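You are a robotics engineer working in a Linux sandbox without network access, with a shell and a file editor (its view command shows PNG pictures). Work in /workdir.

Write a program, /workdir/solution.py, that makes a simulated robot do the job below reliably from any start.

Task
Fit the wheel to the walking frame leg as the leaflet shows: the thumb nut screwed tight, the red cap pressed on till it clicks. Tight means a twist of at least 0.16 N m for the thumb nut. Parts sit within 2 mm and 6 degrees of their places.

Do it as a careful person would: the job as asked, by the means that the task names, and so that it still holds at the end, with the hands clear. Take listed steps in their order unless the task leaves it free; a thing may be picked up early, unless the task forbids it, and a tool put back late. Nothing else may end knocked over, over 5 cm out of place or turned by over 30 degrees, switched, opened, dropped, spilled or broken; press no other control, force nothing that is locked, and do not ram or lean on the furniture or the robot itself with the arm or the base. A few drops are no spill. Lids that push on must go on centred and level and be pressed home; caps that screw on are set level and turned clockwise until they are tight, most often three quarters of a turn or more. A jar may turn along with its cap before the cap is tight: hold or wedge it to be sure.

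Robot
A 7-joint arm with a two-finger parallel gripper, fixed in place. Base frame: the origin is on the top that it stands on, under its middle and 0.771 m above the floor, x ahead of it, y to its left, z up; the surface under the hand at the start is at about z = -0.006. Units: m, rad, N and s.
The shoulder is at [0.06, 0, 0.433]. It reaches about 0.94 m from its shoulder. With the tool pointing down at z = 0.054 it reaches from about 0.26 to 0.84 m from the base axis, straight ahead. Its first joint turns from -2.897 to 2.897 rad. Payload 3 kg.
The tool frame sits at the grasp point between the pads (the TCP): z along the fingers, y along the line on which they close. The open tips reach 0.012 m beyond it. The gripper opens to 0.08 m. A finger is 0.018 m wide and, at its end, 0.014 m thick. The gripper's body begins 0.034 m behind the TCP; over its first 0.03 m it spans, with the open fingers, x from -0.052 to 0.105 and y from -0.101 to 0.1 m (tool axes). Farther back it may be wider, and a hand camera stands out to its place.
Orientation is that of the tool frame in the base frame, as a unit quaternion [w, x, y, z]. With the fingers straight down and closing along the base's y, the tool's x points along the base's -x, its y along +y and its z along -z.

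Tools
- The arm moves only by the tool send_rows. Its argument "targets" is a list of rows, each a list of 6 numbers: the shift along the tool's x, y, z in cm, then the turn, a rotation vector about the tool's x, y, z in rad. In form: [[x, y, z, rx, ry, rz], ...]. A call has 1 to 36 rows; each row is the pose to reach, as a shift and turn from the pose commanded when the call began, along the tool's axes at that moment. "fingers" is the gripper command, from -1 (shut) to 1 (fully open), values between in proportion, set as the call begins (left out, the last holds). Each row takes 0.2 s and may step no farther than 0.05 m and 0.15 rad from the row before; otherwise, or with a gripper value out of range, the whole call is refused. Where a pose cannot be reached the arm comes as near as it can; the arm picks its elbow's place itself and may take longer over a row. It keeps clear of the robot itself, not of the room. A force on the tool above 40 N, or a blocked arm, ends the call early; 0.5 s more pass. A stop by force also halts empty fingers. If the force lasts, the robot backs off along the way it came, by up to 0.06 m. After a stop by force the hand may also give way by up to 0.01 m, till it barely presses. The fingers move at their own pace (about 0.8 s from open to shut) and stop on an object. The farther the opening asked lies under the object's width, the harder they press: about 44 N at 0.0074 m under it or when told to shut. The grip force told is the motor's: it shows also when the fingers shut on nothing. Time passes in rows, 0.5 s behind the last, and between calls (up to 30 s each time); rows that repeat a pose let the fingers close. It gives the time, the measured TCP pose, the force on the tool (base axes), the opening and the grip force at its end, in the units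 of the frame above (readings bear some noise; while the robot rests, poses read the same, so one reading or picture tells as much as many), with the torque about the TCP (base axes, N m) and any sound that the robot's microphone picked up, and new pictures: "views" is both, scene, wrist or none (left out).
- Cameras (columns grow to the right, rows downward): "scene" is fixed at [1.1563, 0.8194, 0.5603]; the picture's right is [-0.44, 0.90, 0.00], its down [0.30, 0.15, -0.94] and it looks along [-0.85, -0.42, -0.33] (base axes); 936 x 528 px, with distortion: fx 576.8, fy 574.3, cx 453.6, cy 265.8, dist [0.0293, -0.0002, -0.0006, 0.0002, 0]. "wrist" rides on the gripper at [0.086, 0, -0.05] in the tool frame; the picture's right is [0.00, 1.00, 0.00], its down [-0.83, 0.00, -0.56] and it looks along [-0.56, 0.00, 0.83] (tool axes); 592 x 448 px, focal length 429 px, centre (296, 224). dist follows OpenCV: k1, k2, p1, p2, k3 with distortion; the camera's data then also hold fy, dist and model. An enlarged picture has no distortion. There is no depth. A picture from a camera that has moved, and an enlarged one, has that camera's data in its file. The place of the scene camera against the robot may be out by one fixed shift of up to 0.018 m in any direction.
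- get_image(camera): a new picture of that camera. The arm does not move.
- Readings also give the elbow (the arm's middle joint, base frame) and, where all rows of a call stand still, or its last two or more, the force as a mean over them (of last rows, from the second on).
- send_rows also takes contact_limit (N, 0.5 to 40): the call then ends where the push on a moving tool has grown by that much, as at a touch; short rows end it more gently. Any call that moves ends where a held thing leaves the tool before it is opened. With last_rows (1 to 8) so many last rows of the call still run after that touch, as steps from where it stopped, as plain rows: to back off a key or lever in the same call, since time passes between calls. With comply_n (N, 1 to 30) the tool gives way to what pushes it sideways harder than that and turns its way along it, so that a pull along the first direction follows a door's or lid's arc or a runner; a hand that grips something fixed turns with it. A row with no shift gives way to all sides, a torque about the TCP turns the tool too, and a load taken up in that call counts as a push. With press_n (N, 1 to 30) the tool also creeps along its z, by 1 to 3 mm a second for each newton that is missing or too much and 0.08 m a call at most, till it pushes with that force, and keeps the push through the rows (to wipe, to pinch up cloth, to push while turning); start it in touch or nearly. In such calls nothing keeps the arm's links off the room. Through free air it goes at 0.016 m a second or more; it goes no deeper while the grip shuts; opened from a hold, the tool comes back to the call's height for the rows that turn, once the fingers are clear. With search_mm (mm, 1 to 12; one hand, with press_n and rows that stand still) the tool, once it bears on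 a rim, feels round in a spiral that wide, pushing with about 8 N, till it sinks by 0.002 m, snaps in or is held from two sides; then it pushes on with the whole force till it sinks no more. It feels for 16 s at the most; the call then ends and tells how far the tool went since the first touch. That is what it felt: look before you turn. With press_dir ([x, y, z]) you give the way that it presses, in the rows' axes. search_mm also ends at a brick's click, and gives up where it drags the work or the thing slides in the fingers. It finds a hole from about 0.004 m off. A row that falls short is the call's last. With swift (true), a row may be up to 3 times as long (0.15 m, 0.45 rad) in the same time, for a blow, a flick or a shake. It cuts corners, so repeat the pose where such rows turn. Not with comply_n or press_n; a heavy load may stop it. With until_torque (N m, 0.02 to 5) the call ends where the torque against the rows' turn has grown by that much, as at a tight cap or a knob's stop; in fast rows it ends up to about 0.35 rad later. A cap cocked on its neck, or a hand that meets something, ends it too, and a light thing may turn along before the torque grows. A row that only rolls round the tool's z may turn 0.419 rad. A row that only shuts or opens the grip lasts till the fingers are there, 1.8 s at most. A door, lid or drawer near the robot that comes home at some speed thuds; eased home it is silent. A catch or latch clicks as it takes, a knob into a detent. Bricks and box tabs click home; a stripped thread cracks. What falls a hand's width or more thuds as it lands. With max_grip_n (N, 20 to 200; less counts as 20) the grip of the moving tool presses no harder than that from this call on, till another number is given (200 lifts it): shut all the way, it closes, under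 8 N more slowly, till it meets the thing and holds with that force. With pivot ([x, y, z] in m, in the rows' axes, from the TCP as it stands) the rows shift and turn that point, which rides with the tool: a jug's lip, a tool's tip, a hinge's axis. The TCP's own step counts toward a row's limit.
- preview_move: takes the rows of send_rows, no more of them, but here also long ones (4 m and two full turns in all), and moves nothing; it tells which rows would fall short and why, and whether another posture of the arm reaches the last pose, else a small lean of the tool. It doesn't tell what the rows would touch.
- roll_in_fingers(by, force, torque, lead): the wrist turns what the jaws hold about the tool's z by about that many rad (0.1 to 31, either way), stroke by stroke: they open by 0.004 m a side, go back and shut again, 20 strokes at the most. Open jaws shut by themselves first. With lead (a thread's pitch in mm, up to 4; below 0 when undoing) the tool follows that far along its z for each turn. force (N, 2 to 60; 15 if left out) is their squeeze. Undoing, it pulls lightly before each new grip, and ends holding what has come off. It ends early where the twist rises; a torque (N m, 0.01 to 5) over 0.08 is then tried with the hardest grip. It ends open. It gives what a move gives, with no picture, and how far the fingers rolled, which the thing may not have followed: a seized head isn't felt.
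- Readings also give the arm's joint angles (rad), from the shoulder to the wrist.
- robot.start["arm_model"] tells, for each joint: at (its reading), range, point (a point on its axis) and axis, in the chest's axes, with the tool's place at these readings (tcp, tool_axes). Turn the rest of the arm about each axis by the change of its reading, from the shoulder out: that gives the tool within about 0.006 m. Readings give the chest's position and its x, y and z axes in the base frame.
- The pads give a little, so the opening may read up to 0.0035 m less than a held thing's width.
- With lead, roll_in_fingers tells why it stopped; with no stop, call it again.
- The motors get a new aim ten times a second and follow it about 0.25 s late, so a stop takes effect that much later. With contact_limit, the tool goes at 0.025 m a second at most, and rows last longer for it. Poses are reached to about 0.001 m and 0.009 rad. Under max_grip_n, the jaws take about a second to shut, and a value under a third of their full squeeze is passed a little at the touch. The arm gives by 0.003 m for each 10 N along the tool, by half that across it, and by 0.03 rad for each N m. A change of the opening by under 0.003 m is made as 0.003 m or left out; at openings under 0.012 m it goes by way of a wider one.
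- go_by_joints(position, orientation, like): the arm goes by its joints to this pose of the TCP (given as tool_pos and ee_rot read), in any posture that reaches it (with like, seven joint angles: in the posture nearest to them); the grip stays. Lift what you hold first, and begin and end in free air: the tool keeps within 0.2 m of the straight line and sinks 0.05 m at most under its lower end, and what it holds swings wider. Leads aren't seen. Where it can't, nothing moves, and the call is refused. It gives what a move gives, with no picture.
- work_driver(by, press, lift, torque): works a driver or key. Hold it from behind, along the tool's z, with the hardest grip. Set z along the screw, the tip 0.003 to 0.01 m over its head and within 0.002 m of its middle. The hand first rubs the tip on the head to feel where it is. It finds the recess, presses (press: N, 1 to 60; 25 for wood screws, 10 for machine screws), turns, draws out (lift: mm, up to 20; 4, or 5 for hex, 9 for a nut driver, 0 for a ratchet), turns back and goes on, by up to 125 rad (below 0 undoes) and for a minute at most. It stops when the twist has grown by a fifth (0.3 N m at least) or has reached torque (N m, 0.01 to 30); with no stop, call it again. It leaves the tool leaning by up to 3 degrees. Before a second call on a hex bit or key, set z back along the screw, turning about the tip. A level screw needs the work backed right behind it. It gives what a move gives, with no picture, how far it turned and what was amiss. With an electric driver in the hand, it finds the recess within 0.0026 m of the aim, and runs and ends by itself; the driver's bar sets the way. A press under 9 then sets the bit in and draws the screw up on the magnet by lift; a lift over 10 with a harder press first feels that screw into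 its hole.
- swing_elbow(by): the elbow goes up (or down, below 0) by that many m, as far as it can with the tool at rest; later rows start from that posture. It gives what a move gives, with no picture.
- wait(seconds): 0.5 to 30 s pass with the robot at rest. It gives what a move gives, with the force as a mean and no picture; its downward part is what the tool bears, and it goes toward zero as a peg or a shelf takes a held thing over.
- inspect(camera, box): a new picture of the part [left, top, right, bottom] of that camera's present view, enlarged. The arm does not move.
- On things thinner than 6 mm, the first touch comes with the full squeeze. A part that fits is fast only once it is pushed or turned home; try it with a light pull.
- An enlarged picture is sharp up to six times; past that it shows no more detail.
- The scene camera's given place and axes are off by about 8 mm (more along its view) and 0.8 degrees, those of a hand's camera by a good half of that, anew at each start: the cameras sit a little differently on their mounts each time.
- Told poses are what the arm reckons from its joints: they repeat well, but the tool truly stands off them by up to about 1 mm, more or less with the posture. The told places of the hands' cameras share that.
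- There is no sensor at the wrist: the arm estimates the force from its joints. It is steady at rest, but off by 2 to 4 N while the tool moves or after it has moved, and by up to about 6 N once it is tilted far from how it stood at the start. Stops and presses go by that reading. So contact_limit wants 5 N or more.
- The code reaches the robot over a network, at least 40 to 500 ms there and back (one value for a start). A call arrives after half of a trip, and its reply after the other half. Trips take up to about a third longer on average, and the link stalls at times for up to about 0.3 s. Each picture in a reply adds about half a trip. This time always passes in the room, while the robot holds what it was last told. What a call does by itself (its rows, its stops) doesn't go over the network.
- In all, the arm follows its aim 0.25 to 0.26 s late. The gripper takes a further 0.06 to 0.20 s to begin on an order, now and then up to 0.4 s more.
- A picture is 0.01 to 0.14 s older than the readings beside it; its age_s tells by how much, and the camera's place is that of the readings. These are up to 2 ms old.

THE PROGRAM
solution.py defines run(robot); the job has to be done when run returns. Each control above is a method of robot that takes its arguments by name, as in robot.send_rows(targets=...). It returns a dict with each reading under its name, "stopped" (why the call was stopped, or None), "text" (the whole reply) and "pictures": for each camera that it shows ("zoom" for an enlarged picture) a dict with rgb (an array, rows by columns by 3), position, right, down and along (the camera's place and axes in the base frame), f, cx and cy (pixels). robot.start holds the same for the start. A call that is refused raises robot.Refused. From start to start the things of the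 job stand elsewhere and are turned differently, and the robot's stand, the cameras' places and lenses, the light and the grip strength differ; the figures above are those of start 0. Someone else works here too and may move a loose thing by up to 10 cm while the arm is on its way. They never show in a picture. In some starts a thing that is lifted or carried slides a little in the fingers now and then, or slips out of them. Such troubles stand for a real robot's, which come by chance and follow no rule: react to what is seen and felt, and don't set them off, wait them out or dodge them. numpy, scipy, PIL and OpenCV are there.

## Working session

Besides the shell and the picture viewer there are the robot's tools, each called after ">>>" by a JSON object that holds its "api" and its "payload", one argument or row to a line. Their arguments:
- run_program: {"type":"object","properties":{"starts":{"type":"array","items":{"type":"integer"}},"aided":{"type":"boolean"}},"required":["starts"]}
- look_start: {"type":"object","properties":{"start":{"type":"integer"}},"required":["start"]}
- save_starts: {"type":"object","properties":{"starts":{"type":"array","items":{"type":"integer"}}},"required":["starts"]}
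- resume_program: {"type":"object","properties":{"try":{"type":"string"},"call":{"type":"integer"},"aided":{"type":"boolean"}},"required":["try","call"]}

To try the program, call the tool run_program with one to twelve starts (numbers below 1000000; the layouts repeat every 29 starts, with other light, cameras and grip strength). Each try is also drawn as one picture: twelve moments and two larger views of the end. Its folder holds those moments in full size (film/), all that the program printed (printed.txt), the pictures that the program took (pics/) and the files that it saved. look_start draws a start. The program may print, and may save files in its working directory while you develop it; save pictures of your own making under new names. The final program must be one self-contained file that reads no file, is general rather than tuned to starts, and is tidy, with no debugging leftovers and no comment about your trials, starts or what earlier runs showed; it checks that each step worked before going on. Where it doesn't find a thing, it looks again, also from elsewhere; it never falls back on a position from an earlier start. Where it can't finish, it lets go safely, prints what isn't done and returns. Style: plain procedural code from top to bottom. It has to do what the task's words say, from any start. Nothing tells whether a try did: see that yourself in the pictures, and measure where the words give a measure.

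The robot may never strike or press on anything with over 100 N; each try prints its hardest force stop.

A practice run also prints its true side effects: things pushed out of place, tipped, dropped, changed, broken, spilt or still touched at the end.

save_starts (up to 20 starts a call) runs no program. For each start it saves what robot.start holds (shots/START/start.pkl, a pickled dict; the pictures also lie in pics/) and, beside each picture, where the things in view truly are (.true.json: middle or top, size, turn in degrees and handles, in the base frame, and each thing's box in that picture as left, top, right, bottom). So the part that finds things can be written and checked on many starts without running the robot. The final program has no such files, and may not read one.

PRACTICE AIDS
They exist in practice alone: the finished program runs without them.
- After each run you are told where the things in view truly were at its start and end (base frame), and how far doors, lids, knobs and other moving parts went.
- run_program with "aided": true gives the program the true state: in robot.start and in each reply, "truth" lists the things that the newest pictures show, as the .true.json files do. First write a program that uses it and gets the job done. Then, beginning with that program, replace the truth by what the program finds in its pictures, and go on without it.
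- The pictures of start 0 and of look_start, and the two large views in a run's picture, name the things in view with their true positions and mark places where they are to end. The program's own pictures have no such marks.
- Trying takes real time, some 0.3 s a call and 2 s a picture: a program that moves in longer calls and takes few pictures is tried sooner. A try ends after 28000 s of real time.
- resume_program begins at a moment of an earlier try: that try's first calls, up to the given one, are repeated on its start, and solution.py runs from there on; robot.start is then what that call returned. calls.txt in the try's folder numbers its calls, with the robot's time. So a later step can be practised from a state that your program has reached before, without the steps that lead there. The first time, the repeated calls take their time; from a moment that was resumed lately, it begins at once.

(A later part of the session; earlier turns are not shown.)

>>> {"api": "run_program", "payload": {
  "starts": [49,50,51,52,53,54,55,56,57,129,130,131]
}}

```text
start 49: the program ran to its end; ended at 625 s after 387 calls; force stops 0; side effects: none; picture: runs/032_start49/film.png
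truly, at the start (base frame, m): walking frame leg middle [0.365, 0.053, 0.047], turned -3.0 degrees; axle spacer middle [0.478, 0.132, -0.004], turned -158.0 degrees; ball bearing middle [0.347, -0.09, -0.004], turned 154.0 degrees; frame wheel middle [0.808, 0.007, 0.01], turned -175.0 degrees; ball bearing middle [0.292, -0.094, -0.006], turned 101.0 degrees; thick washer middle [0.58, -0.057, 0.004], turned -3.0 degrees; thumb nut middle [0.531, -0.095, 0.001], turned -98.0 degrees; axle cap middle [0.569, 0.084, 0.001], turned -103.0 degrees; wheel jig middle [0.49, 0.013, 0.004], turned -3.0 degrees
truly, at the end (base frame, m): walking frame leg middle [0.363, 0.053, 0.047], turned -3.0 degrees; frame wheel middle [0.49, 0.047, 0.052], turned 175.0 degrees; thumb nut middle [0.49, 0.046, 0.082], turned -64.0 degrees; axle cap middle [0.49, 0.046, 0.098], turned -87.0 degrees; crusher lever middle [0.529, 0.233, 0.135], turned to 80.0 degrees (shut 0.0, open 80.0); wheel jig middle [0.491, 0.013, 0.004], turned -3.0 degrees; tablet crusher middle [0.603, 0.229, 0.024], turned 87.0 degrees; hearing aid dish middle [0.417, 0.31, -0.002], turned -3.0 degrees; tablet middle [0.773, 0.14, -0.003], turned 87.0 degrees; tablet middle [0.775, 0.18, -0.003], turned 87.0 degrees; comb middle [0.253, 0.249, -0.007], turned -5.0 degrees; sunday lid middle [0.742, 0.28, 0.014], turned to -0.0 degrees (shut 0.0, open 115.0); tablet middle [0.818, 0.137, -0.003], turned 87.0 degrees; tablet counting tray middle [0.819, 0.157, -0.004], turned -3.0 degrees; rechargeable battery middle [0.532, 0.394, 0.016], turned 87.0 degrees; rechargeable battery middle [0.562, 0.392, 0.016], turned 87.0 degrees
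truly, parts that move: crusher lever turns from 0 (shut) to 80 (open) degrees: 80 at the start, 80 to 80 on the way, 80 at the end; sunday lid turns from 0 (shut) to 115 (open) degrees: -0 at the start, -0 to -0 on the way, -0 at the end; top hearing drawer slides from 0 (shut) to 380 (open) mm: 0 at the start, 0 to 0 on the way, 0 at the end; top tablet drawer slides from 0 (shut) to 380 (open) mm: 0 at the start, 0 to 0 on the way, 0 at the end
The wheel is not in the fingers; looking for it.
The cap is not in the fingers; looking for it.
Done: the wheel is fitted, the nut is tight and the cap has clicked on.

start 50: the program ran to its end; ended at 583 s after 356 calls; force stops 0; side effects: none; picture: runs/032_start50/film.png
truly, at the start (base frame, m): walking frame leg middle [0.087, -0.382, 0.057], turned -87.0 degrees; axle spacer middle [-0.005, -0.499, 0.008], turned -123.0 degrees; ball bearing middle [-0.066, -0.357, 0.003], turned -7.0 degrees; frame wheel middle [0.0, -0.767, 0.02], turned -77.0 degrees; ball bearing middle [-0.048, -0.41, 0.006], turned -64.0 degrees; thick washer middle [-0.003, -0.612, 0.012], turned -87.0 degrees; thumb nut middle [0.071, -0.57, 0.01], turned 13.0 degrees; axle cap middle [0.157, -0.709, 0.01], turned 3.0 degrees; crusher lever middle [0.282, -0.53, 0.143], turned to 80.0 degrees (shut 0.0, open 80.0); tablet crusher middle [0.286, -0.603, 0.032], turned 3.0 degrees; wheel jig middle [0.059, -0.514, 0.012], turned -87.0 degrees; right hearing aid middle [0.348, -0.434, 0.008], turned -87.0 degrees; hearing aid dish middle [0.347, -0.41, 0.006], turned -87.0 degrees; left hearing aid middle [0.346, -0.388, 0.008], turned -87.0 degrees; rechargeable battery middle [0.442, -0.516, 0.024], turned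 3.0 degrees; rechargeable battery middle [0.443, -0.546, 0.024], turned 3.0 degrees
truly, at the end (base frame, m): walking frame leg middle [0.086, -0.377, 0.057], turned -87.0 degrees; ball bearing middle [0.092, -0.508, 0.077], turned -7.0 degrees; frame wheel middle [0.092, -0.508, 0.062], turned -77.0 degrees; thumb nut middle [0.092, -0.508, 0.093], turned 151.0 degrees; axle cap middle [0.092, -0.508, 0.109], turned 3.0 degrees; crusher lever middle [0.282, -0.53, 0.143], turned to 80.0 degrees (shut 0.0, open 80.0); wheel jig middle [0.059, -0.514, 0.012], turned -87.0 degrees; tablet crusher middle [0.286, -0.603, 0.032], turned 3.0 degrees; right hearing aid middle [0.348, -0.434, 0.008], turned -87.0 degrees; hearing aid dish middle [0.347, -0.41, 0.006], turned -87.0 degrees; left hearing aid middle [0.346, -0.388, 0.008], turned -87.0 degrees; tablet middle [0.214, -0.782, 0.005], turned 3.0 degrees; tablet middle [0.254, -0.78, 0.005], turned 3.0 degrees; comb middle [0.27, -0.254, 0.001], turned 91.0 degrees; sunday lid middle [0.35, -0.737, 0.022], turned to -0.0 degrees (shut 0.0, open 115.0); rechargeable battery middle [0.442, -0.516, 0.024], turned 3.0 degrees
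truly, parts that move: crusher lever turns from 0 (shut) to 80 (open) degrees: 80 at the start, 80 to 80 on the way, 80 at the end; sunday lid turns from 0 (shut) to 115 (open) degrees: -0 at the start, -0 to -0 on the way, -0 at the end; top hearing drawer slides from 0 (shut) to 380 (open) mm: 0 at the start, 0 to 0 on the way, 0 at the end; top tablet drawer slides from 0 (shut) to 380 (open) mm: 0 at the start, 0 to 0 on the way, 0 at the end
The spacer is not where it was; looking for it.
Done: the wheel is fitted, the nut is tight and the cap has clicked on.

start 51: the program ran to its end; ended at 633 s after 348 calls; force stops 0; side effects: none; picture: runs/032_start51/film.png
truly, at the start (base frame, m): walking frame leg middle [0.022, 0.394, 0.056], turned 77.0 degrees; axle spacer middle [0.179, 0.489, 0.006], turned -90.0 degrees; ball bearing middle [0.156, 0.33, 0.003], turned -11.0 degrees; frame wheel middle [0.138, 0.797, 0.018], turned -52.0 degrees; ball bearing middle [0.116, 0.367, 0.004], turned 153.0 degrees; thick washer middle [0.174, 0.599, 0.01], turned 77.0 degrees; thumb nut middle [0.139, 0.561, 0.008], turned -12.0 degrees; axle cap middle [0.237, 0.683, 0.006], turned 123.0 degrees; wheel jig middle [0.085, 0.518, 0.01], turned 77.0 degrees
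truly, at the end (base frame, m): walking frame leg middle [0.021, 0.392, 0.056], turned 77.0 degrees; ball bearing middle [0.051, 0.524, 0.077], turned -10.0 degrees; frame wheel middle [0.051, 0.524, 0.061], turned -52.0 degrees; thumb nut middle [0.051, 0.524, 0.093], turned -148.0 degrees; axle cap middle [0.051, 0.524, 0.11], turned 140.0 degrees; crusher lever middle [-0.126, 0.593, 0.14], turned to 80.0 degrees (shut 0.0, open 80.0); wheel jig middle [0.085, 0.518, 0.01], turned 77.0 degrees; tablet crusher middle [-0.109, 0.664, 0.029], turned 167.0 degrees; hearing aid dish middle [-0.22, 0.494, 0.003], turned 77.0 degrees; left hearing aid middle [-0.225, 0.473, 0.005], turned 77.0 degrees; tablet middle [0.007, 0.817, 0.003], turned 167.0 degrees; tablet middle [-0.032, 0.826, 0.003], turned 167.0 degrees; comb middle [-0.187, 0.323, -0.002], turned 75.0 degrees; sunday lid middle [-0.137, 0.81, 0.019], turned to -0.0 degrees (shut 0.0, open 115.0); tablet middle [0.017, 0.861, 0.003], turned 167.0 degrees; rechargeable battery middle [-0.283, 0.622, 0.021], turned 167.0 degrees
truly, parts that move: crusher lever turns from 0 (shut) to 80 (open) degrees: 80 at the start, 80 to 80 on the way, 80 at the end; sunday lid turns from 0 (shut) to 115 (open) degrees: -0 at the start, -0 to -0 on the way, -0 at the end; top hearing drawer slides from 0 (shut) to 380 (open) mm: 52.2 at the start, 52.2 to 52.2 on the way, 52.2 at the end; top tablet drawer slides from 0 (shut) to 380 (open) mm: 0 at the start, 0 to 0 on the way, 0 at the end
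Done: the wheel is fitted, the nut is tight and the cap has clicked on.

start 52: the program ran to its end; ended at 668 s after 341 calls; force stops 0; side effects: none; picture: runs/032_start52/film.png
truly, at the start (base frame, m): walking frame leg middle [0.208, 0.248, 0.051], turned 42.0 degrees; axle spacer middle [0.361, 0.266, 0.003], turned -100.0 degrees; ball bearing middle [0.248, 0.157, 0.001], turned 42.0 degrees; frame wheel middle [0.512, 0.46, 0.014], turned -124.0 degrees; ball bearing middle [0.285, 0.119, -0.001], turned 106.0 degrees; thick washer middle [0.441, 0.325, 0.007], turned 42.0 degrees; thumb nut middle [0.35, 0.43, 0.005], turned -49.0 degrees; axle cap middle [0.432, 0.282, 0.004], turned -65.0 degrees; wheel jig middle [0.326, 0.311, 0.007], turned 42.0 degrees; tablet middle [0.435, 0.6, 0.0], turned 132.0 degrees; tablet counting tray middle [0.455, 0.645, -0.002], turned 42.0 degrees; orange towel middle [0.742, 0.667, 0.015], its own corners [[0.696, 0.727, -0.004], [0.811, 0.71, -0.004], [0.838, 0.741, 0.012], [0.743, 0.57, -0.003]], 27% lying open
truly, at the end (base frame, m): walking frame leg middle [0.205, 0.246, 0.051], turned 42.0 degrees; frame wheel middle [0.301, 0.334, 0.056], turned -123.0 degrees; ball bearing middle [0.301, 0.334, 0.071], turned 107.0 degrees; thumb nut middle [0.301, 0.334, 0.087], turned 5.0 degrees; axle cap middle [0.301, 0.334, 0.103], turned -65.0 degrees; crusher lever middle [0.197, 0.493, 0.137], turned to 80.0 degrees (shut 0.0, open 80.0); wheel jig middle [0.326, 0.311, 0.007], turned 42.0 degrees; tablet crusher middle [0.252, 0.542, 0.026], turned 132.0 degrees; right hearing aid middle [0.081, 0.483, 0.002], turned 42.0 degrees; hearing aid dish middle [0.064, 0.467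, 0.0], turned 42.0 degrees; left hearing aid middle [0.047, 0.452, 0.002], turned 42.0 degrees; tablet middle [0.435, 0.6, 0.0], turned 132.0 degrees; comb middle [-0.008, 0.308, -0.004], turned 40.0 degrees; tablet middle [0.409, 0.63, 0.0], turned 132.0 degrees; sunday lid middle [0.314, 0.677, 0.017], turned to -0.0 degrees (shut 0.0, open 115.0); rechargeable battery middle [0.085, 0.608, 0.018], turned 132.0 degrees
truly, parts that move: sunday lid turns from 0 (shut) to 115 (open) degrees: -0 at the start, -0 to -0 on the way, -0 at the end; monday lid turns from 0 (shut) to 115 (open) degrees: -0 at the start, -0 to -0 on the way, -0 at the end; tuesday lid turns from 0 (shut) to 115 (open) degrees: -0 at the start, -0 to -0 on the way, -0 at the end; crusher lever turns from 0 (shut) to 80 (open) degrees: 80 at the start, 80 to 80 on the way, 80 at the end; wednesday lid turns from 0 (shut) to 115 (open) degrees: -0 at the start, -0 to -0 on the way, -0 at the end; top hearing drawer slides from 0 (shut) to 380 (open) mm: 0 at the start, 0 to 0 on the way, 0 at the end; top tablet drawer slides from 0 (shut) to 380 (open) mm: 0 at the start, 0 to 0 on the way, 0 at the end
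Done: the wheel is fitted, the nut is tight and the cap has clicked on.

start 53: the program ran to its end; ended at 584 s after 304 calls; force stops 0; side effects: none; picture: runs/032_start53/film.png
truly, at the start (base frame, m): walking frame leg middle [0.181, 0.341, 0.051], turned 51.0 degrees; axle spacer middle [0.368, 0.336, 0.0], turned 127.0 degrees; ball bearing middle [0.265, 0.229, -0.001], turned -66.0 degrees; frame wheel middle [0.422, 0.617, 0.013], turned 51.0 degrees; ball bearing middle [0.291, 0.277, -0.001], turned 177.0 degrees; thick washer middle [0.408, 0.458, 0.005], turned 51.0 degrees; thumb nut middle [0.456, 0.51, 0.003], turned -64.0 degrees; axle cap middle [0.377, 0.535, 0.003], turned -143.0 degrees; crusher lever middle [0.136, 0.585, 0.136], turned to 80.0 degrees (shut 0.0, open 80.0); wheel jig middle [0.292, 0.425, 0.005], turned 51.0 degrees; tablet crusher middle [0.182, 0.642, 0.025], turned 141.0 degrees; left hearing aid middle [-0.006, 0.52, 0.001], turned 51.0 degrees; hearing aid dish middle [0.008, 0.538, -0.001], turned 51.0 degrees; comb middle [-0.037, 0.369, -0.006], turned 49.0 degrees; tablet middle [0.354, 0.728, -0.002], turned 141.0 degrees; rechargeable battery middle [0.007, 0.68, 0.017], turned 141.0 degrees
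truly, at the end (base frame, m): walking frame leg middle [0.18, 0.339, 0.051], turned 51.0 degrees; ball bearing middle [0.264, 0.443, 0.072], turned -62.0 degrees; frame wheel middle [0.264, 0.443, 0.056], turned 51.0 degrees; thumb nut middle [0.264, 0.444, 0.089], turned 131.0 degrees; axle cap middle [0.264, 0.444, 0.105], turned -143.0 degrees; crusher lever middle [0.136, 0.585, 0.136], turned to 80.0 degrees (shut 0.0, open 80.0); wheel jig middle [0.292, 0.425, 0.005], turned 51.0 degrees; tablet crusher middle [0.182, 0.642, 0.025], turned 141.0 degrees; right hearing aid middle [0.023, 0.556, 0.001], turned 51.0 degrees; hearing aid dish middle [0.008, 0.538, -0.001], turned 51.0 degrees; left hearing aid middle [-0.006, 0.52, 0.001], turned 51.0 degrees; tablet middle [0.354, 0.728, -0.002], turned 141.0 degrees; comb middle [-0.037, 0.369, -0.006], turned 49.0 degrees; tablet middle [0.323, 0.753, -0.002], turned 141.0 degrees; sunday lid middle [0.222, 0.784, 0.015], turned to -0.0 degrees (shut 0.0, open 115.0); rechargeable battery middle [0.007, 0.68, 0.017], turned 141.0 degrees
truly, parts that move: crusher lever turns from 0 (shut) to 80 (open) degrees: 80 at the start, 80 to 80 on the way, 80 at the end; sunday lid turns from 0 (shut) to 115 (open) degrees: -0 at the start, -0 to -0 on the way, -0 at the end; top hearing drawer slides from 0 (shut) to 380 (open) mm: 0 at the start, 0 to 0 on the way, 0 at the end; top tablet drawer slides from 0 (shut) to 380 (open) mm: 0 at the start, 0 to 0 on the way, 0 at the end
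Done: the wheel is fitted, the nut is tight and the cap has clicked on.

start 54: the program ran to its end; ended at 634 s after 357 calls; force stops 0; side effects: none; picture: runs/032_start54/film.png
truly, at the start (base frame, m): walking frame leg middle [0.287, 0.245, 0.049], turned 34.0 degrees; axle spacer middle [0.364, 0.224, 0.002], turned 57.0 degrees; ball bearing middle [0.382, 0.137, -0.001], turned -60.0 degrees; frame wheel middle [0.646, 0.358, 0.013], turned -126.0 degrees; ball bearing middle [0.259, 0.113, 0.0], turned 34.0 degrees; thick washer middle [0.527, 0.287, 0.005], turned 34.0 degrees; thumb nut middle [0.528, 0.418, 0.004], turned -84.0 degrees; axle cap middle [0.459, 0.297, 0.003], turned 153.0 degrees; wheel jig middle [0.413, 0.289, 0.005], turned 34.0 degrees; crusher lever middle [0.311, 0.488, 0.136], turned to 80.0 degrees (shut 0.0, open 80.0); tablet crusher middle [0.373, 0.529, 0.025], turned 124.0 degrees; tablet middle [0.563, 0.56, -0.001], turned 124.0 degrees; tablet middle [0.54, 0.593, -0.001], turned 124.0 degrees; tablet middle [0.6, 0.585, -0.001], turned 124.0 degrees
truly, at the end (base frame, m): walking frame leg middle [0.284, 0.243, 0.049], turned 33.0 degrees; frame wheel middle [0.391, 0.314, 0.054], turned -126.0 degrees; thumb nut middle [0.392, 0.314, 0.085], turned 2.0 degrees; axle cap middle [0.392, 0.314, 0.101], turned 167.0 degrees; crusher lever middle [0.311, 0.488, 0.136], turned to 80.0 degrees (shut 0.0, open 80.0); wheel jig middle [0.413, 0.289, 0.005], turned 34.0 degrees; tablet crusher middle [0.373, 0.529, 0.025], turned 124.0 degrees; hearing aid dish middle [0.176, 0.482, -0.001], turned 34.0 degrees; left hearing aid middle [0.157, 0.47, 0.001], turned 34.0 degrees; tablet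 middle [0.563, 0.56, -0.001], turned 124.0 degrees; tablet middle [0.54, 0.593, -0.001], turned 124.0 degrees; comb middle [0.081, 0.335, -0.005], turned 32.0 degrees; sunday lid middle [0.453, 0.653, 0.016], turned to -0.0 degrees (shut 0.0, open 115.0); tablet middle [0.6, 0.585, -0.001], turned 124.0 degrees; rechargeable battery middle [0.217, 0.618, 0.017], turned 124.0 degrees; rechargeable battery middle [0.242, 0.635, 0.017], turned 124.0 degrees
truly, parts that move: crusher lever turns from 0 (shut) to 80 (open) degrees: 80 at the start, 80 to 80 on the way, 80 at the end; top hearing drawer slides from 0 (shut) to 380 (open) mm: 0 at the start, 0 to 0 on the way, 0 at the end; top tablet drawer slides from 0 (shut) to 380 (open) mm: 0 at the start, 0 to 0 on the way, 0 at the end; sunday lid turns from 0 (shut) to 115 (open) degrees: -0 at the start, -0 to -0 on the way, -0 at the end
Done: the wheel is fitted, the nut is tight and the cap has clicked on.

start 55: the program ran to its end; ended at 618 s after 380 calls; force stops 0; side effects: none; picture: runs/032_start55/film.png
truly, at the start (base frame, m): walking frame leg middle [0.161, 0.379, 0.051], turned 58.0 degrees; axle spacer middle [0.339, 0.402, 0.003], turned -131.0 degrees; ball bearing middle [0.242, 0.228, -0.001], turned -5.0 degrees; frame wheel middle [0.37, 0.687, 0.014], turned -47.0 degrees; ball bearing middle [0.288, 0.28, -0.003], turned -36.0 degrees; thick washer middle [0.367, 0.519, 0.007], turned 58.0 degrees; thumb nut middle [0.309, 0.478, 0.005], turned -142.0 degrees; axle cap middle [0.306, 0.557, 0.004], turned -98.0 degrees; wheel jig middle [0.259, 0.473, 0.007], turned 58.0 degrees
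truly, at the end (base frame, m): walking frame leg middle [0.16, 0.376, 0.051], turned 58.0 degrees; ball bearing middle [0.229, 0.487, 0.072], turned -46.0 degrees; frame wheel middle [0.229, 0.487, 0.056], turned -46.0 degrees; thumb nut middle [0.229, 0.487, 0.088], turned 94.0 degrees; axle cap middle [0.229, 0.487, 0.104], turned -100.0 degrees; crusher lever middle [0.085, 0.612, 0.137], turned to 80.0 degrees (shut 0.0, open 80.0); wheel jig middle [0.259, 0.473, 0.007], turned 58.0 degrees; tablet crusher middle [0.123, 0.675, 0.026], turned 148.0 degrees; hearing aid dish middle [-0.036, 0.55, 0.0], turned 58.0 degrees; left hearing aid middle [-0.048, 0.531, 0.002], turned 58.0 degrees; tablet middle [0.283, 0.781, 0.0], turned 148.0 degrees; tablet middle [0.25, 0.802, 0.0], turned 148.0 degrees; sunday lid middle [0.145, 0.821, 0.017], turned to -0.0 degrees (shut 0.0, open 115.0); comb middle [-0.061, 0.377, -0.004], turned 56.0 degrees; tablet middle [0.307, 0.819, 0.0], turned 148.0 degrees; rechargeable battery middle [-0.055, 0.691, 0.018], turned 148.0 degrees
truly, parts that move: crusher lever turns from 0 (shut) to 80 (open) degrees: 80 at the start, 80 to 80 on the way, 80 at the end; sunday lid turns from 0 (shut) to 115 (open) degrees: -0 at the start, -0 to -0 on the way, -0 at the end; top hearing drawer slides from 0 (shut) to 380 (open) mm: 0 at the start, 0 to 0 on the way, 0 at the end; top tablet drawer slides from 0 (shut) to 380 (open) mm: 0 at the start, 0 to 0 on the way, 0 at the end
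The spacer is not where it was; looking for it.
The bearing is not in the fingers; looking for it.
Done: the wheel is fitted, the nut is tight and the cap has clicked on.

start 56: the program ran to its end; ended at 638 s after 373 calls; force stops 0; side effects: none; picture: runs/032_start56/film.png
truly, at the start (base frame, m): walking frame leg middle [0.208, 0.245, 0.047], turned 42.0 degrees; axle spacer middle [0.348, 0.195, 0.0], turned 56.0 degrees; ball bearing middle [0.248, 0.154, -0.002], turned 42.0 degrees; frame wheel middle [0.517, 0.477, 0.011], turned 73.0 degrees; ball bearing middle [0.244, 0.078, -0.004], turned 44.0 degrees; thick washer middle [0.441, 0.322, 0.003], turned 42.0 degrees; thumb nut middle [0.41, 0.285, 0.002], turned -159.0 degrees; axle cap middle [0.389, 0.427, 0.001], turned 170.0 degrees; crusher lever middle [0.197, 0.49, 0.134], turned to 80.0 degrees (shut 0.0, open 80.0); rechargeable battery middle [0.084, 0.604, 0.015], turned 132.0 degrees; rechargeable battery middle [0.107, 0.624, 0.015], turned 132.0 degrees; tablet crusher middle [0.251, 0.539, 0.023], turned 132.0 degrees; right hearing aid middle [0.081, 0.479, -0.001], turned 42.0 degrees; hearing aid dryer start button middle [0.012, 0.629, 0.048], slid to -0.0 (shut 0.0, open 0.003); hearing aid dish middle [0.063, 0.463, -0.003], turned 42.0 degrees; hearing aid dryer lid middle [-0.052, 0.65, 0.052], turned to -0.0 degrees (shut 0.0, open 105.0)
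truly, at the end (base frame, m): walking frame leg middle [0.208, 0.245, 0.047], turned 42.0 degrees; frame wheel middle [0.304, 0.332, 0.052], turned 78.0 degrees; ball bearing middle [0.304, 0.332, 0.068], turned 45.0 degrees; thumb nut middle [0.304, 0.332, 0.084], turned -161.0 degrees; axle cap middle [0.304, 0.332, 0.1], turned 170.0 degrees; crusher lever middle [0.197, 0.49, 0.134], turned to 80.0 degrees (shut 0.0, open 80.0); wheel jig middle [0.326, 0.308, 0.003], turned 42.0 degrees; tablet crusher middle [0.251, 0.539, 0.023], turned 132.0 degrees; right hearing aid middle [0.081, 0.479, -0.001], turned 42.0 degrees; hearing aid dish middle [0.063, 0.463, -0.003], turned 42.0 degrees; tablet middle [0.435, 0.597, -0.003], turned 132.0 degrees; tablet middle [0.408, 0.627, -0.003], turned 132.0 degrees; comb middle [-0.008, 0.304, -0.007], turned 40.0 degrees; sunday lid middle [0.313, 0.674, 0.014], turned to -0.0 degrees (shut 0.0, open 115.0); tablet middle [0.468, 0.628, -0.003], turned 132.0 degrees; rechargeable battery middle [0.084, 0.604, 0.015], turned 132.0 degrees
truly, parts that move: crusher lever turns from 0 (shut) to 80 (open) degrees: 80 at the start, 80 to 80 on the way, 80 at the end; hearing aid dryer start button slides from 0 (shut) to 3 (open) mm: -0 at the start, -0 to -0 on the way, -0 at the end; hearing aid dryer lid turns from 0 (shut) to 105 (open) degrees: -0 at the start, -0 to -0 on the way, -0 at the end; top hearing drawer slides from 0 (shut) to 380 (open) mm: 0 at the start, 0 to 0 on the way, 0 at the end; top tablet drawer slides from 0 (shut) to 380 (open) mm: 0 at the start, 0 to 0 on the way, 0 at the end; sunday lid turns from 0 (shut) to 115 (open) degrees: -0 at the start, -0 to -0 on the way, -0 at the end
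The spacer is not where it was; looking for it.
Done: the wheel is fitted, the nut is tight and the cap has clicked on.

start 57: the program ran to its end; ended at 663 s after 366 calls; force stops 0; side effects: none; picture: runs/032_start57/film.png
truly, at the start (base frame, m): walking frame leg middle [0.226, 0.241, 0.048], turned 34.0 degrees; axle spacer middle [0.338, 0.262, 0.001], turned 94.0 degrees; ball bearing middle [0.264, 0.1, -0.001], turned -52.0 degrees; frame wheel middle [0.605, 0.435, 0.012], turned -113.0 degrees; ball bearing middle [0.199, 0.11, -0.001], turned 34.0 degrees; thick washer middle [0.464, 0.285, 0.005], turned 34.0 degrees; thumb nut middle [0.435, 0.239, 0.003], turned -88.0 degrees; axle cap middle [0.37, 0.353, 0.003], turned -143.0 degrees; crusher lever middle [0.247, 0.485, 0.136], turned to 80.0 degrees (shut 0.0, open 80.0); tablet crusher middle [0.308, 0.526, 0.025], turned 124.0 degrees; wheel jig middle [0.35, 0.286, 0.005], turned 34.0 degrees; sunday lid middle [0.387, 0.651, 0.015], turned to -0.0 degrees (shut 0.0, open 115.0); comb middle [0.018, 0.329, -0.006], turned 32.0 degrees; monday lid middle [0.41, 0.667, 0.015], turned to -0.0 degrees (shut 0.0, open 115.0); tablet middle [0.475, 0.592, -0.001], turned 124.0 degrees; tablet middle [0.497, 0.559, -0.001], turned 124.0 degrees
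truly, at the end (base frame, m): walking frame leg middle [0.226, 0.241, 0.048], turned 34.0 degrees; frame wheel middle [0.331, 0.313, 0.053], turned -113.0 degrees; thumb nut middle [0.331, 0.313, 0.084], turned -148.0 degrees; axle cap middle [0.331, 0.313, 0.1], turned -128.0 degrees; crusher lever middle [0.247, 0.485, 0.136], turned to 80.0 degrees (shut 0.0, open 80.0); wheel jig middle [0.35, 0.286, 0.005], turned 34.0 degrees; tablet crusher middle [0.308, 0.526, 0.025], turned 124.0 degrees; right hearing aid middle [0.131, 0.49, 0.001], turned 34.0 degrees; hearing aid dish middle [0.111, 0.477, -0.001], turned 34.0 degrees; tablet middle [0.497, 0.559, -0.001], turned 124.0 degrees; tablet middle [0.475, 0.592, -0.001], turned 124.0 degrees; sunday lid middle [0.387, 0.651, 0.015], turned to -0.0 degrees (shut 0.0, open 115.0); comb middle [0.018, 0.329, -0.006], turned 32.0 degrees; rechargeable battery middle [0.151, 0.613, 0.017], turned 124.0 degrees; rechargeable battery middle [0.176, 0.63, 0.017], turned 124.0 degrees; tablet counting tray middle [0.523, 0.6, -0.003], turned 34.0 degrees
truly, parts that move: crusher lever turns from 0 (shut) to 80 (open) degrees: 80 at the start, 80 to 80 on the way, 80 at the end; sunday lid turns from 0 (shut) to 115 (open) degrees: -0 at the start, -0 to -0 on the way, -0 at the end; monday lid turns from 0 (shut) to 115 (open) degrees: -0 at the start, -0 to -0 on the way, -0 at the end; top hearing drawer slides from 0 (shut) to 380 (open) mm: 0 at the start, 0 to 0 on the way, 0 at the end; top tablet drawer slides from 0 (shut) to 380 (open) mm: 0 at the start, 0 to 0 on the way, 0 at the end; middle tablet drawer slides from 0 (shut) to 380 (open) mm: 0 at the start, 0 to 0 on the way, 0 at the end; tuesday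 lid turns from 0 (shut) to 115 (open) degrees: -0 at the start, -0 to -0 on the way, -0 at the end
Done: the wheel is fitted, the nut is tight and the cap has clicked on.

start 129: the program ran to its end; ended at 563 s after 347 calls; force stops 0; side effects: none; picture: runs/032_start129/film.png
truly, at the start (base frame, m): walking frame leg middle [0.317, 0.045, 0.048], turned -2.0 degrees; axle spacer middle [0.462, -0.041, 0.001], turned 59.0 degrees; ball bearing middle [0.288, -0.097, -0.003], turned -27.0 degrees; frame wheel middle [0.732, -0.004, 0.012], turned -116.0 degrees; ball bearing middle [0.242, -0.077, -0.001], turned 93.0 degrees; thick washer middle [0.534, -0.061, 0.005], turned -2.0 degrees; thumb nut middle [0.593, -0.094, 0.003], turned 72.0 degrees; axle cap middle [0.552, -0.024, 0.002], turned -141.0 degrees; crusher lever middle [0.478, 0.228, 0.136], turned to 80.0 degrees (shut 0.0, open 80.0); tablet crusher middle [0.552, 0.225, 0.025], turned 88.0 degrees; wheel jig middle [0.443, 0.007, 0.005], turned -2.0 degrees; right hearing aid middle [0.388, 0.302, 0.001], turned -2.0 degrees; hearing aid dish middle [0.365, 0.302, -0.001], turned -2.0 degrees; rechargeable battery middle [0.478, 0.388, 0.017], turned 88.0 degrees; rechargeable battery middle [0.508, 0.387, 0.017], turned 88.0 degrees; sunday lid middle [0.69, 0.278, 0.015], turned to -0.0 degrees (shut 0.0, open 115.0)
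truly, at the end (base frame, m): walking frame leg middle [0.314, 0.045, 0.048], turned -2.0 degrees; frame wheel middle [0.441, 0.04, 0.053], turned -115.0 degrees; ball bearing middle [0.442, 0.04, 0.068], turned 75.0 degrees; thumb nut middle [0.441, 0.04, 0.083], turned -107.0 degrees; axle cap middle [0.441, 0.04, 0.099], turned -141.0 degrees; crusher lever middle [0.478, 0.228, 0.136], turned to 80.0 degrees (shut 0.0, open 80.0); wheel jig middle [0.443, 0.007, 0.005], turned -2.0 degrees; tablet crusher middle [0.552, 0.225, 0.025], turned 88.0 degrees; right hearing aid middle [0.388, 0.302, 0.001], turned -2.0 degrees; hearing aid dish middle [0.365, 0.302, -0.001], turned -2.0 degrees; tablet middle [0.724, 0.138, -0.002], turned 88.0 degrees; tablet middle [0.725, 0.178, -0.002], turned 88.0 degrees; comb middle [0.202, 0.239, -0.006], turned -4.0 degrees; sunday lid middle [0.69, 0.278, 0.015], turned to -0.0 degrees (shut 0.0, open 115.0); rechargeable battery middle [0.478, 0.388, 0.017], turned 88.0 degrees; tablet middle [0.768, 0.137, -0.002], turned 88.0 degrees
truly, parts that move: crusher lever turns from 0 (shut) to 80 (open) degrees: 80 at the start, 80 to 80 on the way, 80 at the end; sunday lid turns from 0 (shut) to 115 (open) degrees: -0 at the start, -0 to -0 on the way, -0 at the end; top hearing drawer slides from 0 (shut) to 380 (open) mm: 0 at the start, 0 to 0 on the way, 0 at the end; top tablet drawer slides from 0 (shut) to 380 (open) mm: 0 at the start, 0 to 0 on the way, 0 at the end
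Done: the wheel is fitted, the nut is tight and the cap has clicked on.

start 130: the program ran to its end; ended at 658 s after 337 calls; force stops 0; side effects: none; picture: runs/032_start130/film.png
truly, at the start (base frame, m): walking frame leg middle [0.381, 0.035, 0.052], turned -4.0 degrees; axle spacer middle [0.46, -0.062, 0.005], turned -57.0 degrees; ball bearing middle [0.288, -0.104, 0.001], turned -147.0 degrees; frame wheel middle [0.726, -0.003, 0.016], turned -4.0 degrees; ball bearing middle [0.362, -0.109, 0.001], turned -73.0 degrees; thick washer middle [0.595, -0.078, 0.008], turned -4.0 degrees; thumb nut middle [0.675, -0.108, 0.007], turned 21.0 degrees; axle cap middle [0.528, -0.077, 0.006], turned 18.0 degrees; wheel jig middle [0.506, -0.006, 0.008], turned -4.0 degrees
truly, at the end (base frame, m): walking frame leg middle [0.379, 0.035, 0.052], turned -4.0 degrees; frame wheel middle [0.507, 0.026, 0.057], turned -4.0 degrees; thumb nut middle [0.507, 0.026, 0.088], turned 114.0 degrees; axle cap middle [0.507, 0.026, 0.103], turned 18.0 degrees; crusher lever middle [0.548, 0.213, 0.139], turned to 80.0 degrees (shut 0.0, open 80.0); wheel jig middle [0.506, -0.006, 0.008], turned -4.0 degrees; tablet crusher middle [0.621, 0.208, 0.028], turned 86.0 degrees; right hearing aid middle [0.46, 0.289, 0.004], turned -4.0 degrees; hearing aid dish middle [0.436, 0.291, 0.002], turned -4.0 degrees; left hearing aid middle [0.414, 0.293, 0.004], turned -4.0 degrees; tablet middle [0.79, 0.116, 0.002], turned 86.0 degrees; tablet middle [0.793, 0.156, 0.002], turned 86.0 degrees; comb middle [0.272, 0.232, -0.002], turned -6.0 degrees; sunday lid middle [0.761, 0.257, 0.019], turned to -0.0 degrees (shut 0.0, open 115.0);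 tablet middle [0.835, 0.113, 0.002], turned 86.0 degrees; rechargeable battery middle [0.552, 0.373, 0.02], turned 86.0 degrees
truly, parts that move: crusher lever turns from 0 (shut) to 80 (open) degrees: 80 at the start, 80 to 80 on the way, 80 at the end; tuesday lid turns from 0 (shut) to 115 (open) degrees: -0 at the start, -0 to -0 on the way, -0 at the end; top hearing drawer slides from 0 (shut) to 380 (open) mm: 0 at the start, 0 to 0 on the way, 0 at the end; top tablet drawer slides from 0 (shut) to 380 (open) mm: 0 at the start, 0 to 0 on the way, 0 at the end; middle tablet drawer slides from 0 (shut) to 380 (open) mm: 0 at the start, 0 to 0 on the way, 0 at the end; sunday lid turns from 0 (shut) to 115 (open) degrees: -0 at the start, -0 to -0 on the way, -0 at the end
Done: the wheel is fitted, the nut is tight and the cap has clicked on.

start 131: the program ran to its end; ended at 782 s after 394 calls; force stops 0; side effects: none; picture: runs/032_start131/film.png
truly, at the start (base frame, m): walking frame leg middle [0.183, 0.309, 0.055], turned 45.0 degrees; axle spacer middle [0.144, 0.419, 0.001], turned -64.0 degrees; ball bearing middle [0.295, 0.193, -0.001], turned -33.0 degrees; frame wheel middle [0.49, 0.588, 0.017], turned 43.0 degrees; ball bearing middle [0.182, 0.167, 0.003], turned 45.0 degrees; thick washer middle [0.421, 0.402, 0.009], turned 45.0 degrees; thumb nut middle [0.354, 0.448, 0.007], turned -44.0 degrees; axle cap middle [0.459, 0.464, 0.006], turned -99.0 degrees; crusher lever middle [0.164, 0.556, 0.139], turned to 80.0 degrees (shut 0.0, open 80.0); tablet crusher middle [0.215, 0.608, 0.028], turned 135.0 degrees; wheel jig middle [0.303, 0.381, 0.009], turned 45.0 degrees; right hearing aid middle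 [0.048, 0.539, 0.004], turned 45.0 degrees; tablet middle [0.395, 0.676, 0.002], turned 135.0 degrees; hearing aid dish middle [0.032, 0.522, 0.002], turned 45.0 degrees; left hearing aid middle [0.016, 0.506, 0.004], turned 45.0 degrees; sunday lid middle [0.269, 0.746, 0.018], turned to -0.0 degrees (shut 0.0, open 115.0)
truly, at the end (base frame, m): walking frame leg middle [0.181, 0.306, 0.055], turned 45.0 degrees; frame wheel middle [0.276, 0.402, 0.06], turned 45.0 degrees; thumb nut middle [0.276, 0.402, 0.092], turned -99.0 degrees; axle cap middle [0.276, 0.402, 0.109], turned -99.0 degrees; crusher lever middle [0.164, 0.556, 0.139], turned to 80.0 degrees (shut 0.0, open 80.0); wheel jig middle [0.303, 0.381, 0.009], turned 45.0 degrees; tablet crusher middle [0.215, 0.608, 0.028], turned 135.0 degrees; right hearing aid middle [0.048, 0.539, 0.004], turned 45.0 degrees; hearing aid dish middle [0.032, 0.522, 0.002], turned 45.0 degrees; left hearing aid middle [0.016, 0.506, 0.004], turned 45.0 degrees; tablet middle [0.395, 0.676, 0.002], turned 135.0 degrees; tablet middle [0.367, 0.704, 0.002], turned 135.0 degrees; comb middle [-0.031, 0.359, -0.003], turned 43.0 degrees; sunday lid middle [0.269, 0.746, 0.018], turned to -0.0 degrees (shut 0.0, open 115.0); tablet middle [0.427, 0.708, 0.002], turned 135.0 degrees; rechargeable battery middle [0.045, 0.663, 0.02], turned 135.0 degrees
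truly, parts that move: crusher lever turns from 0 (shut) to 80 (open) degrees: 80 at the start, 80 to 80 on the way, 80 at the end; sunday lid turns from 0 (shut) to 115 (open) degrees: -0 at the start, -0 to -0 on the way, -0 at the end; top hearing drawer slides from 0 (shut) to 380 (open) mm: 65 at the start, 65 to 65 on the way, 65 at the end; top tablet drawer slides from 0 (shut) to 380 (open) mm: 0 at the start, 0 to 0 on the way, 0 at the end
The wheel is not where it was; looking for it.
The bearing is not in the fingers; looking for it.
Done: the wheel is fitted, the nut is tight and the cap has clicked on.
```

View /workdir/runs/032_start49/film.png

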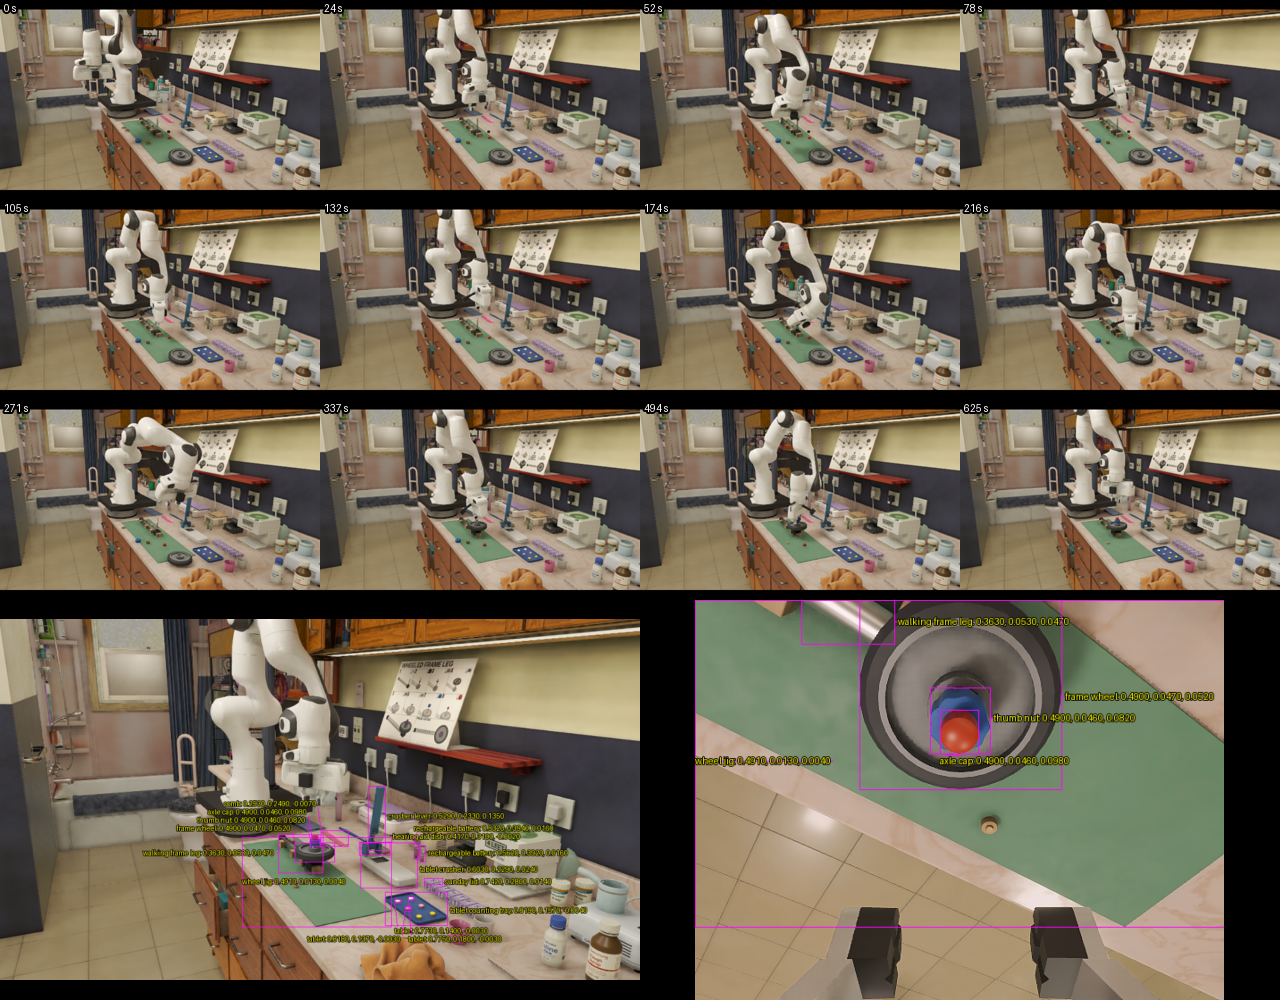

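```bash
cd /workdir && md5sum solution.py runs/032_start131/solution.py && grep -n -i -E "open\(|pickle|truth|start [0-9]|trial|debug|todo" solution.py; grep -n "^import\|^from" solution.py
```

```text
f35d1228a5e442d2f760cc5047ed075e  solution.py
f35d1228a5e442d2f760cc5047ed075e  runs/032_start131/solution.py
9:import cv2
10:import numpy as np
11:from scipy.optimize import least_squares
12:from scipy.spatial.transform import Rotation
```

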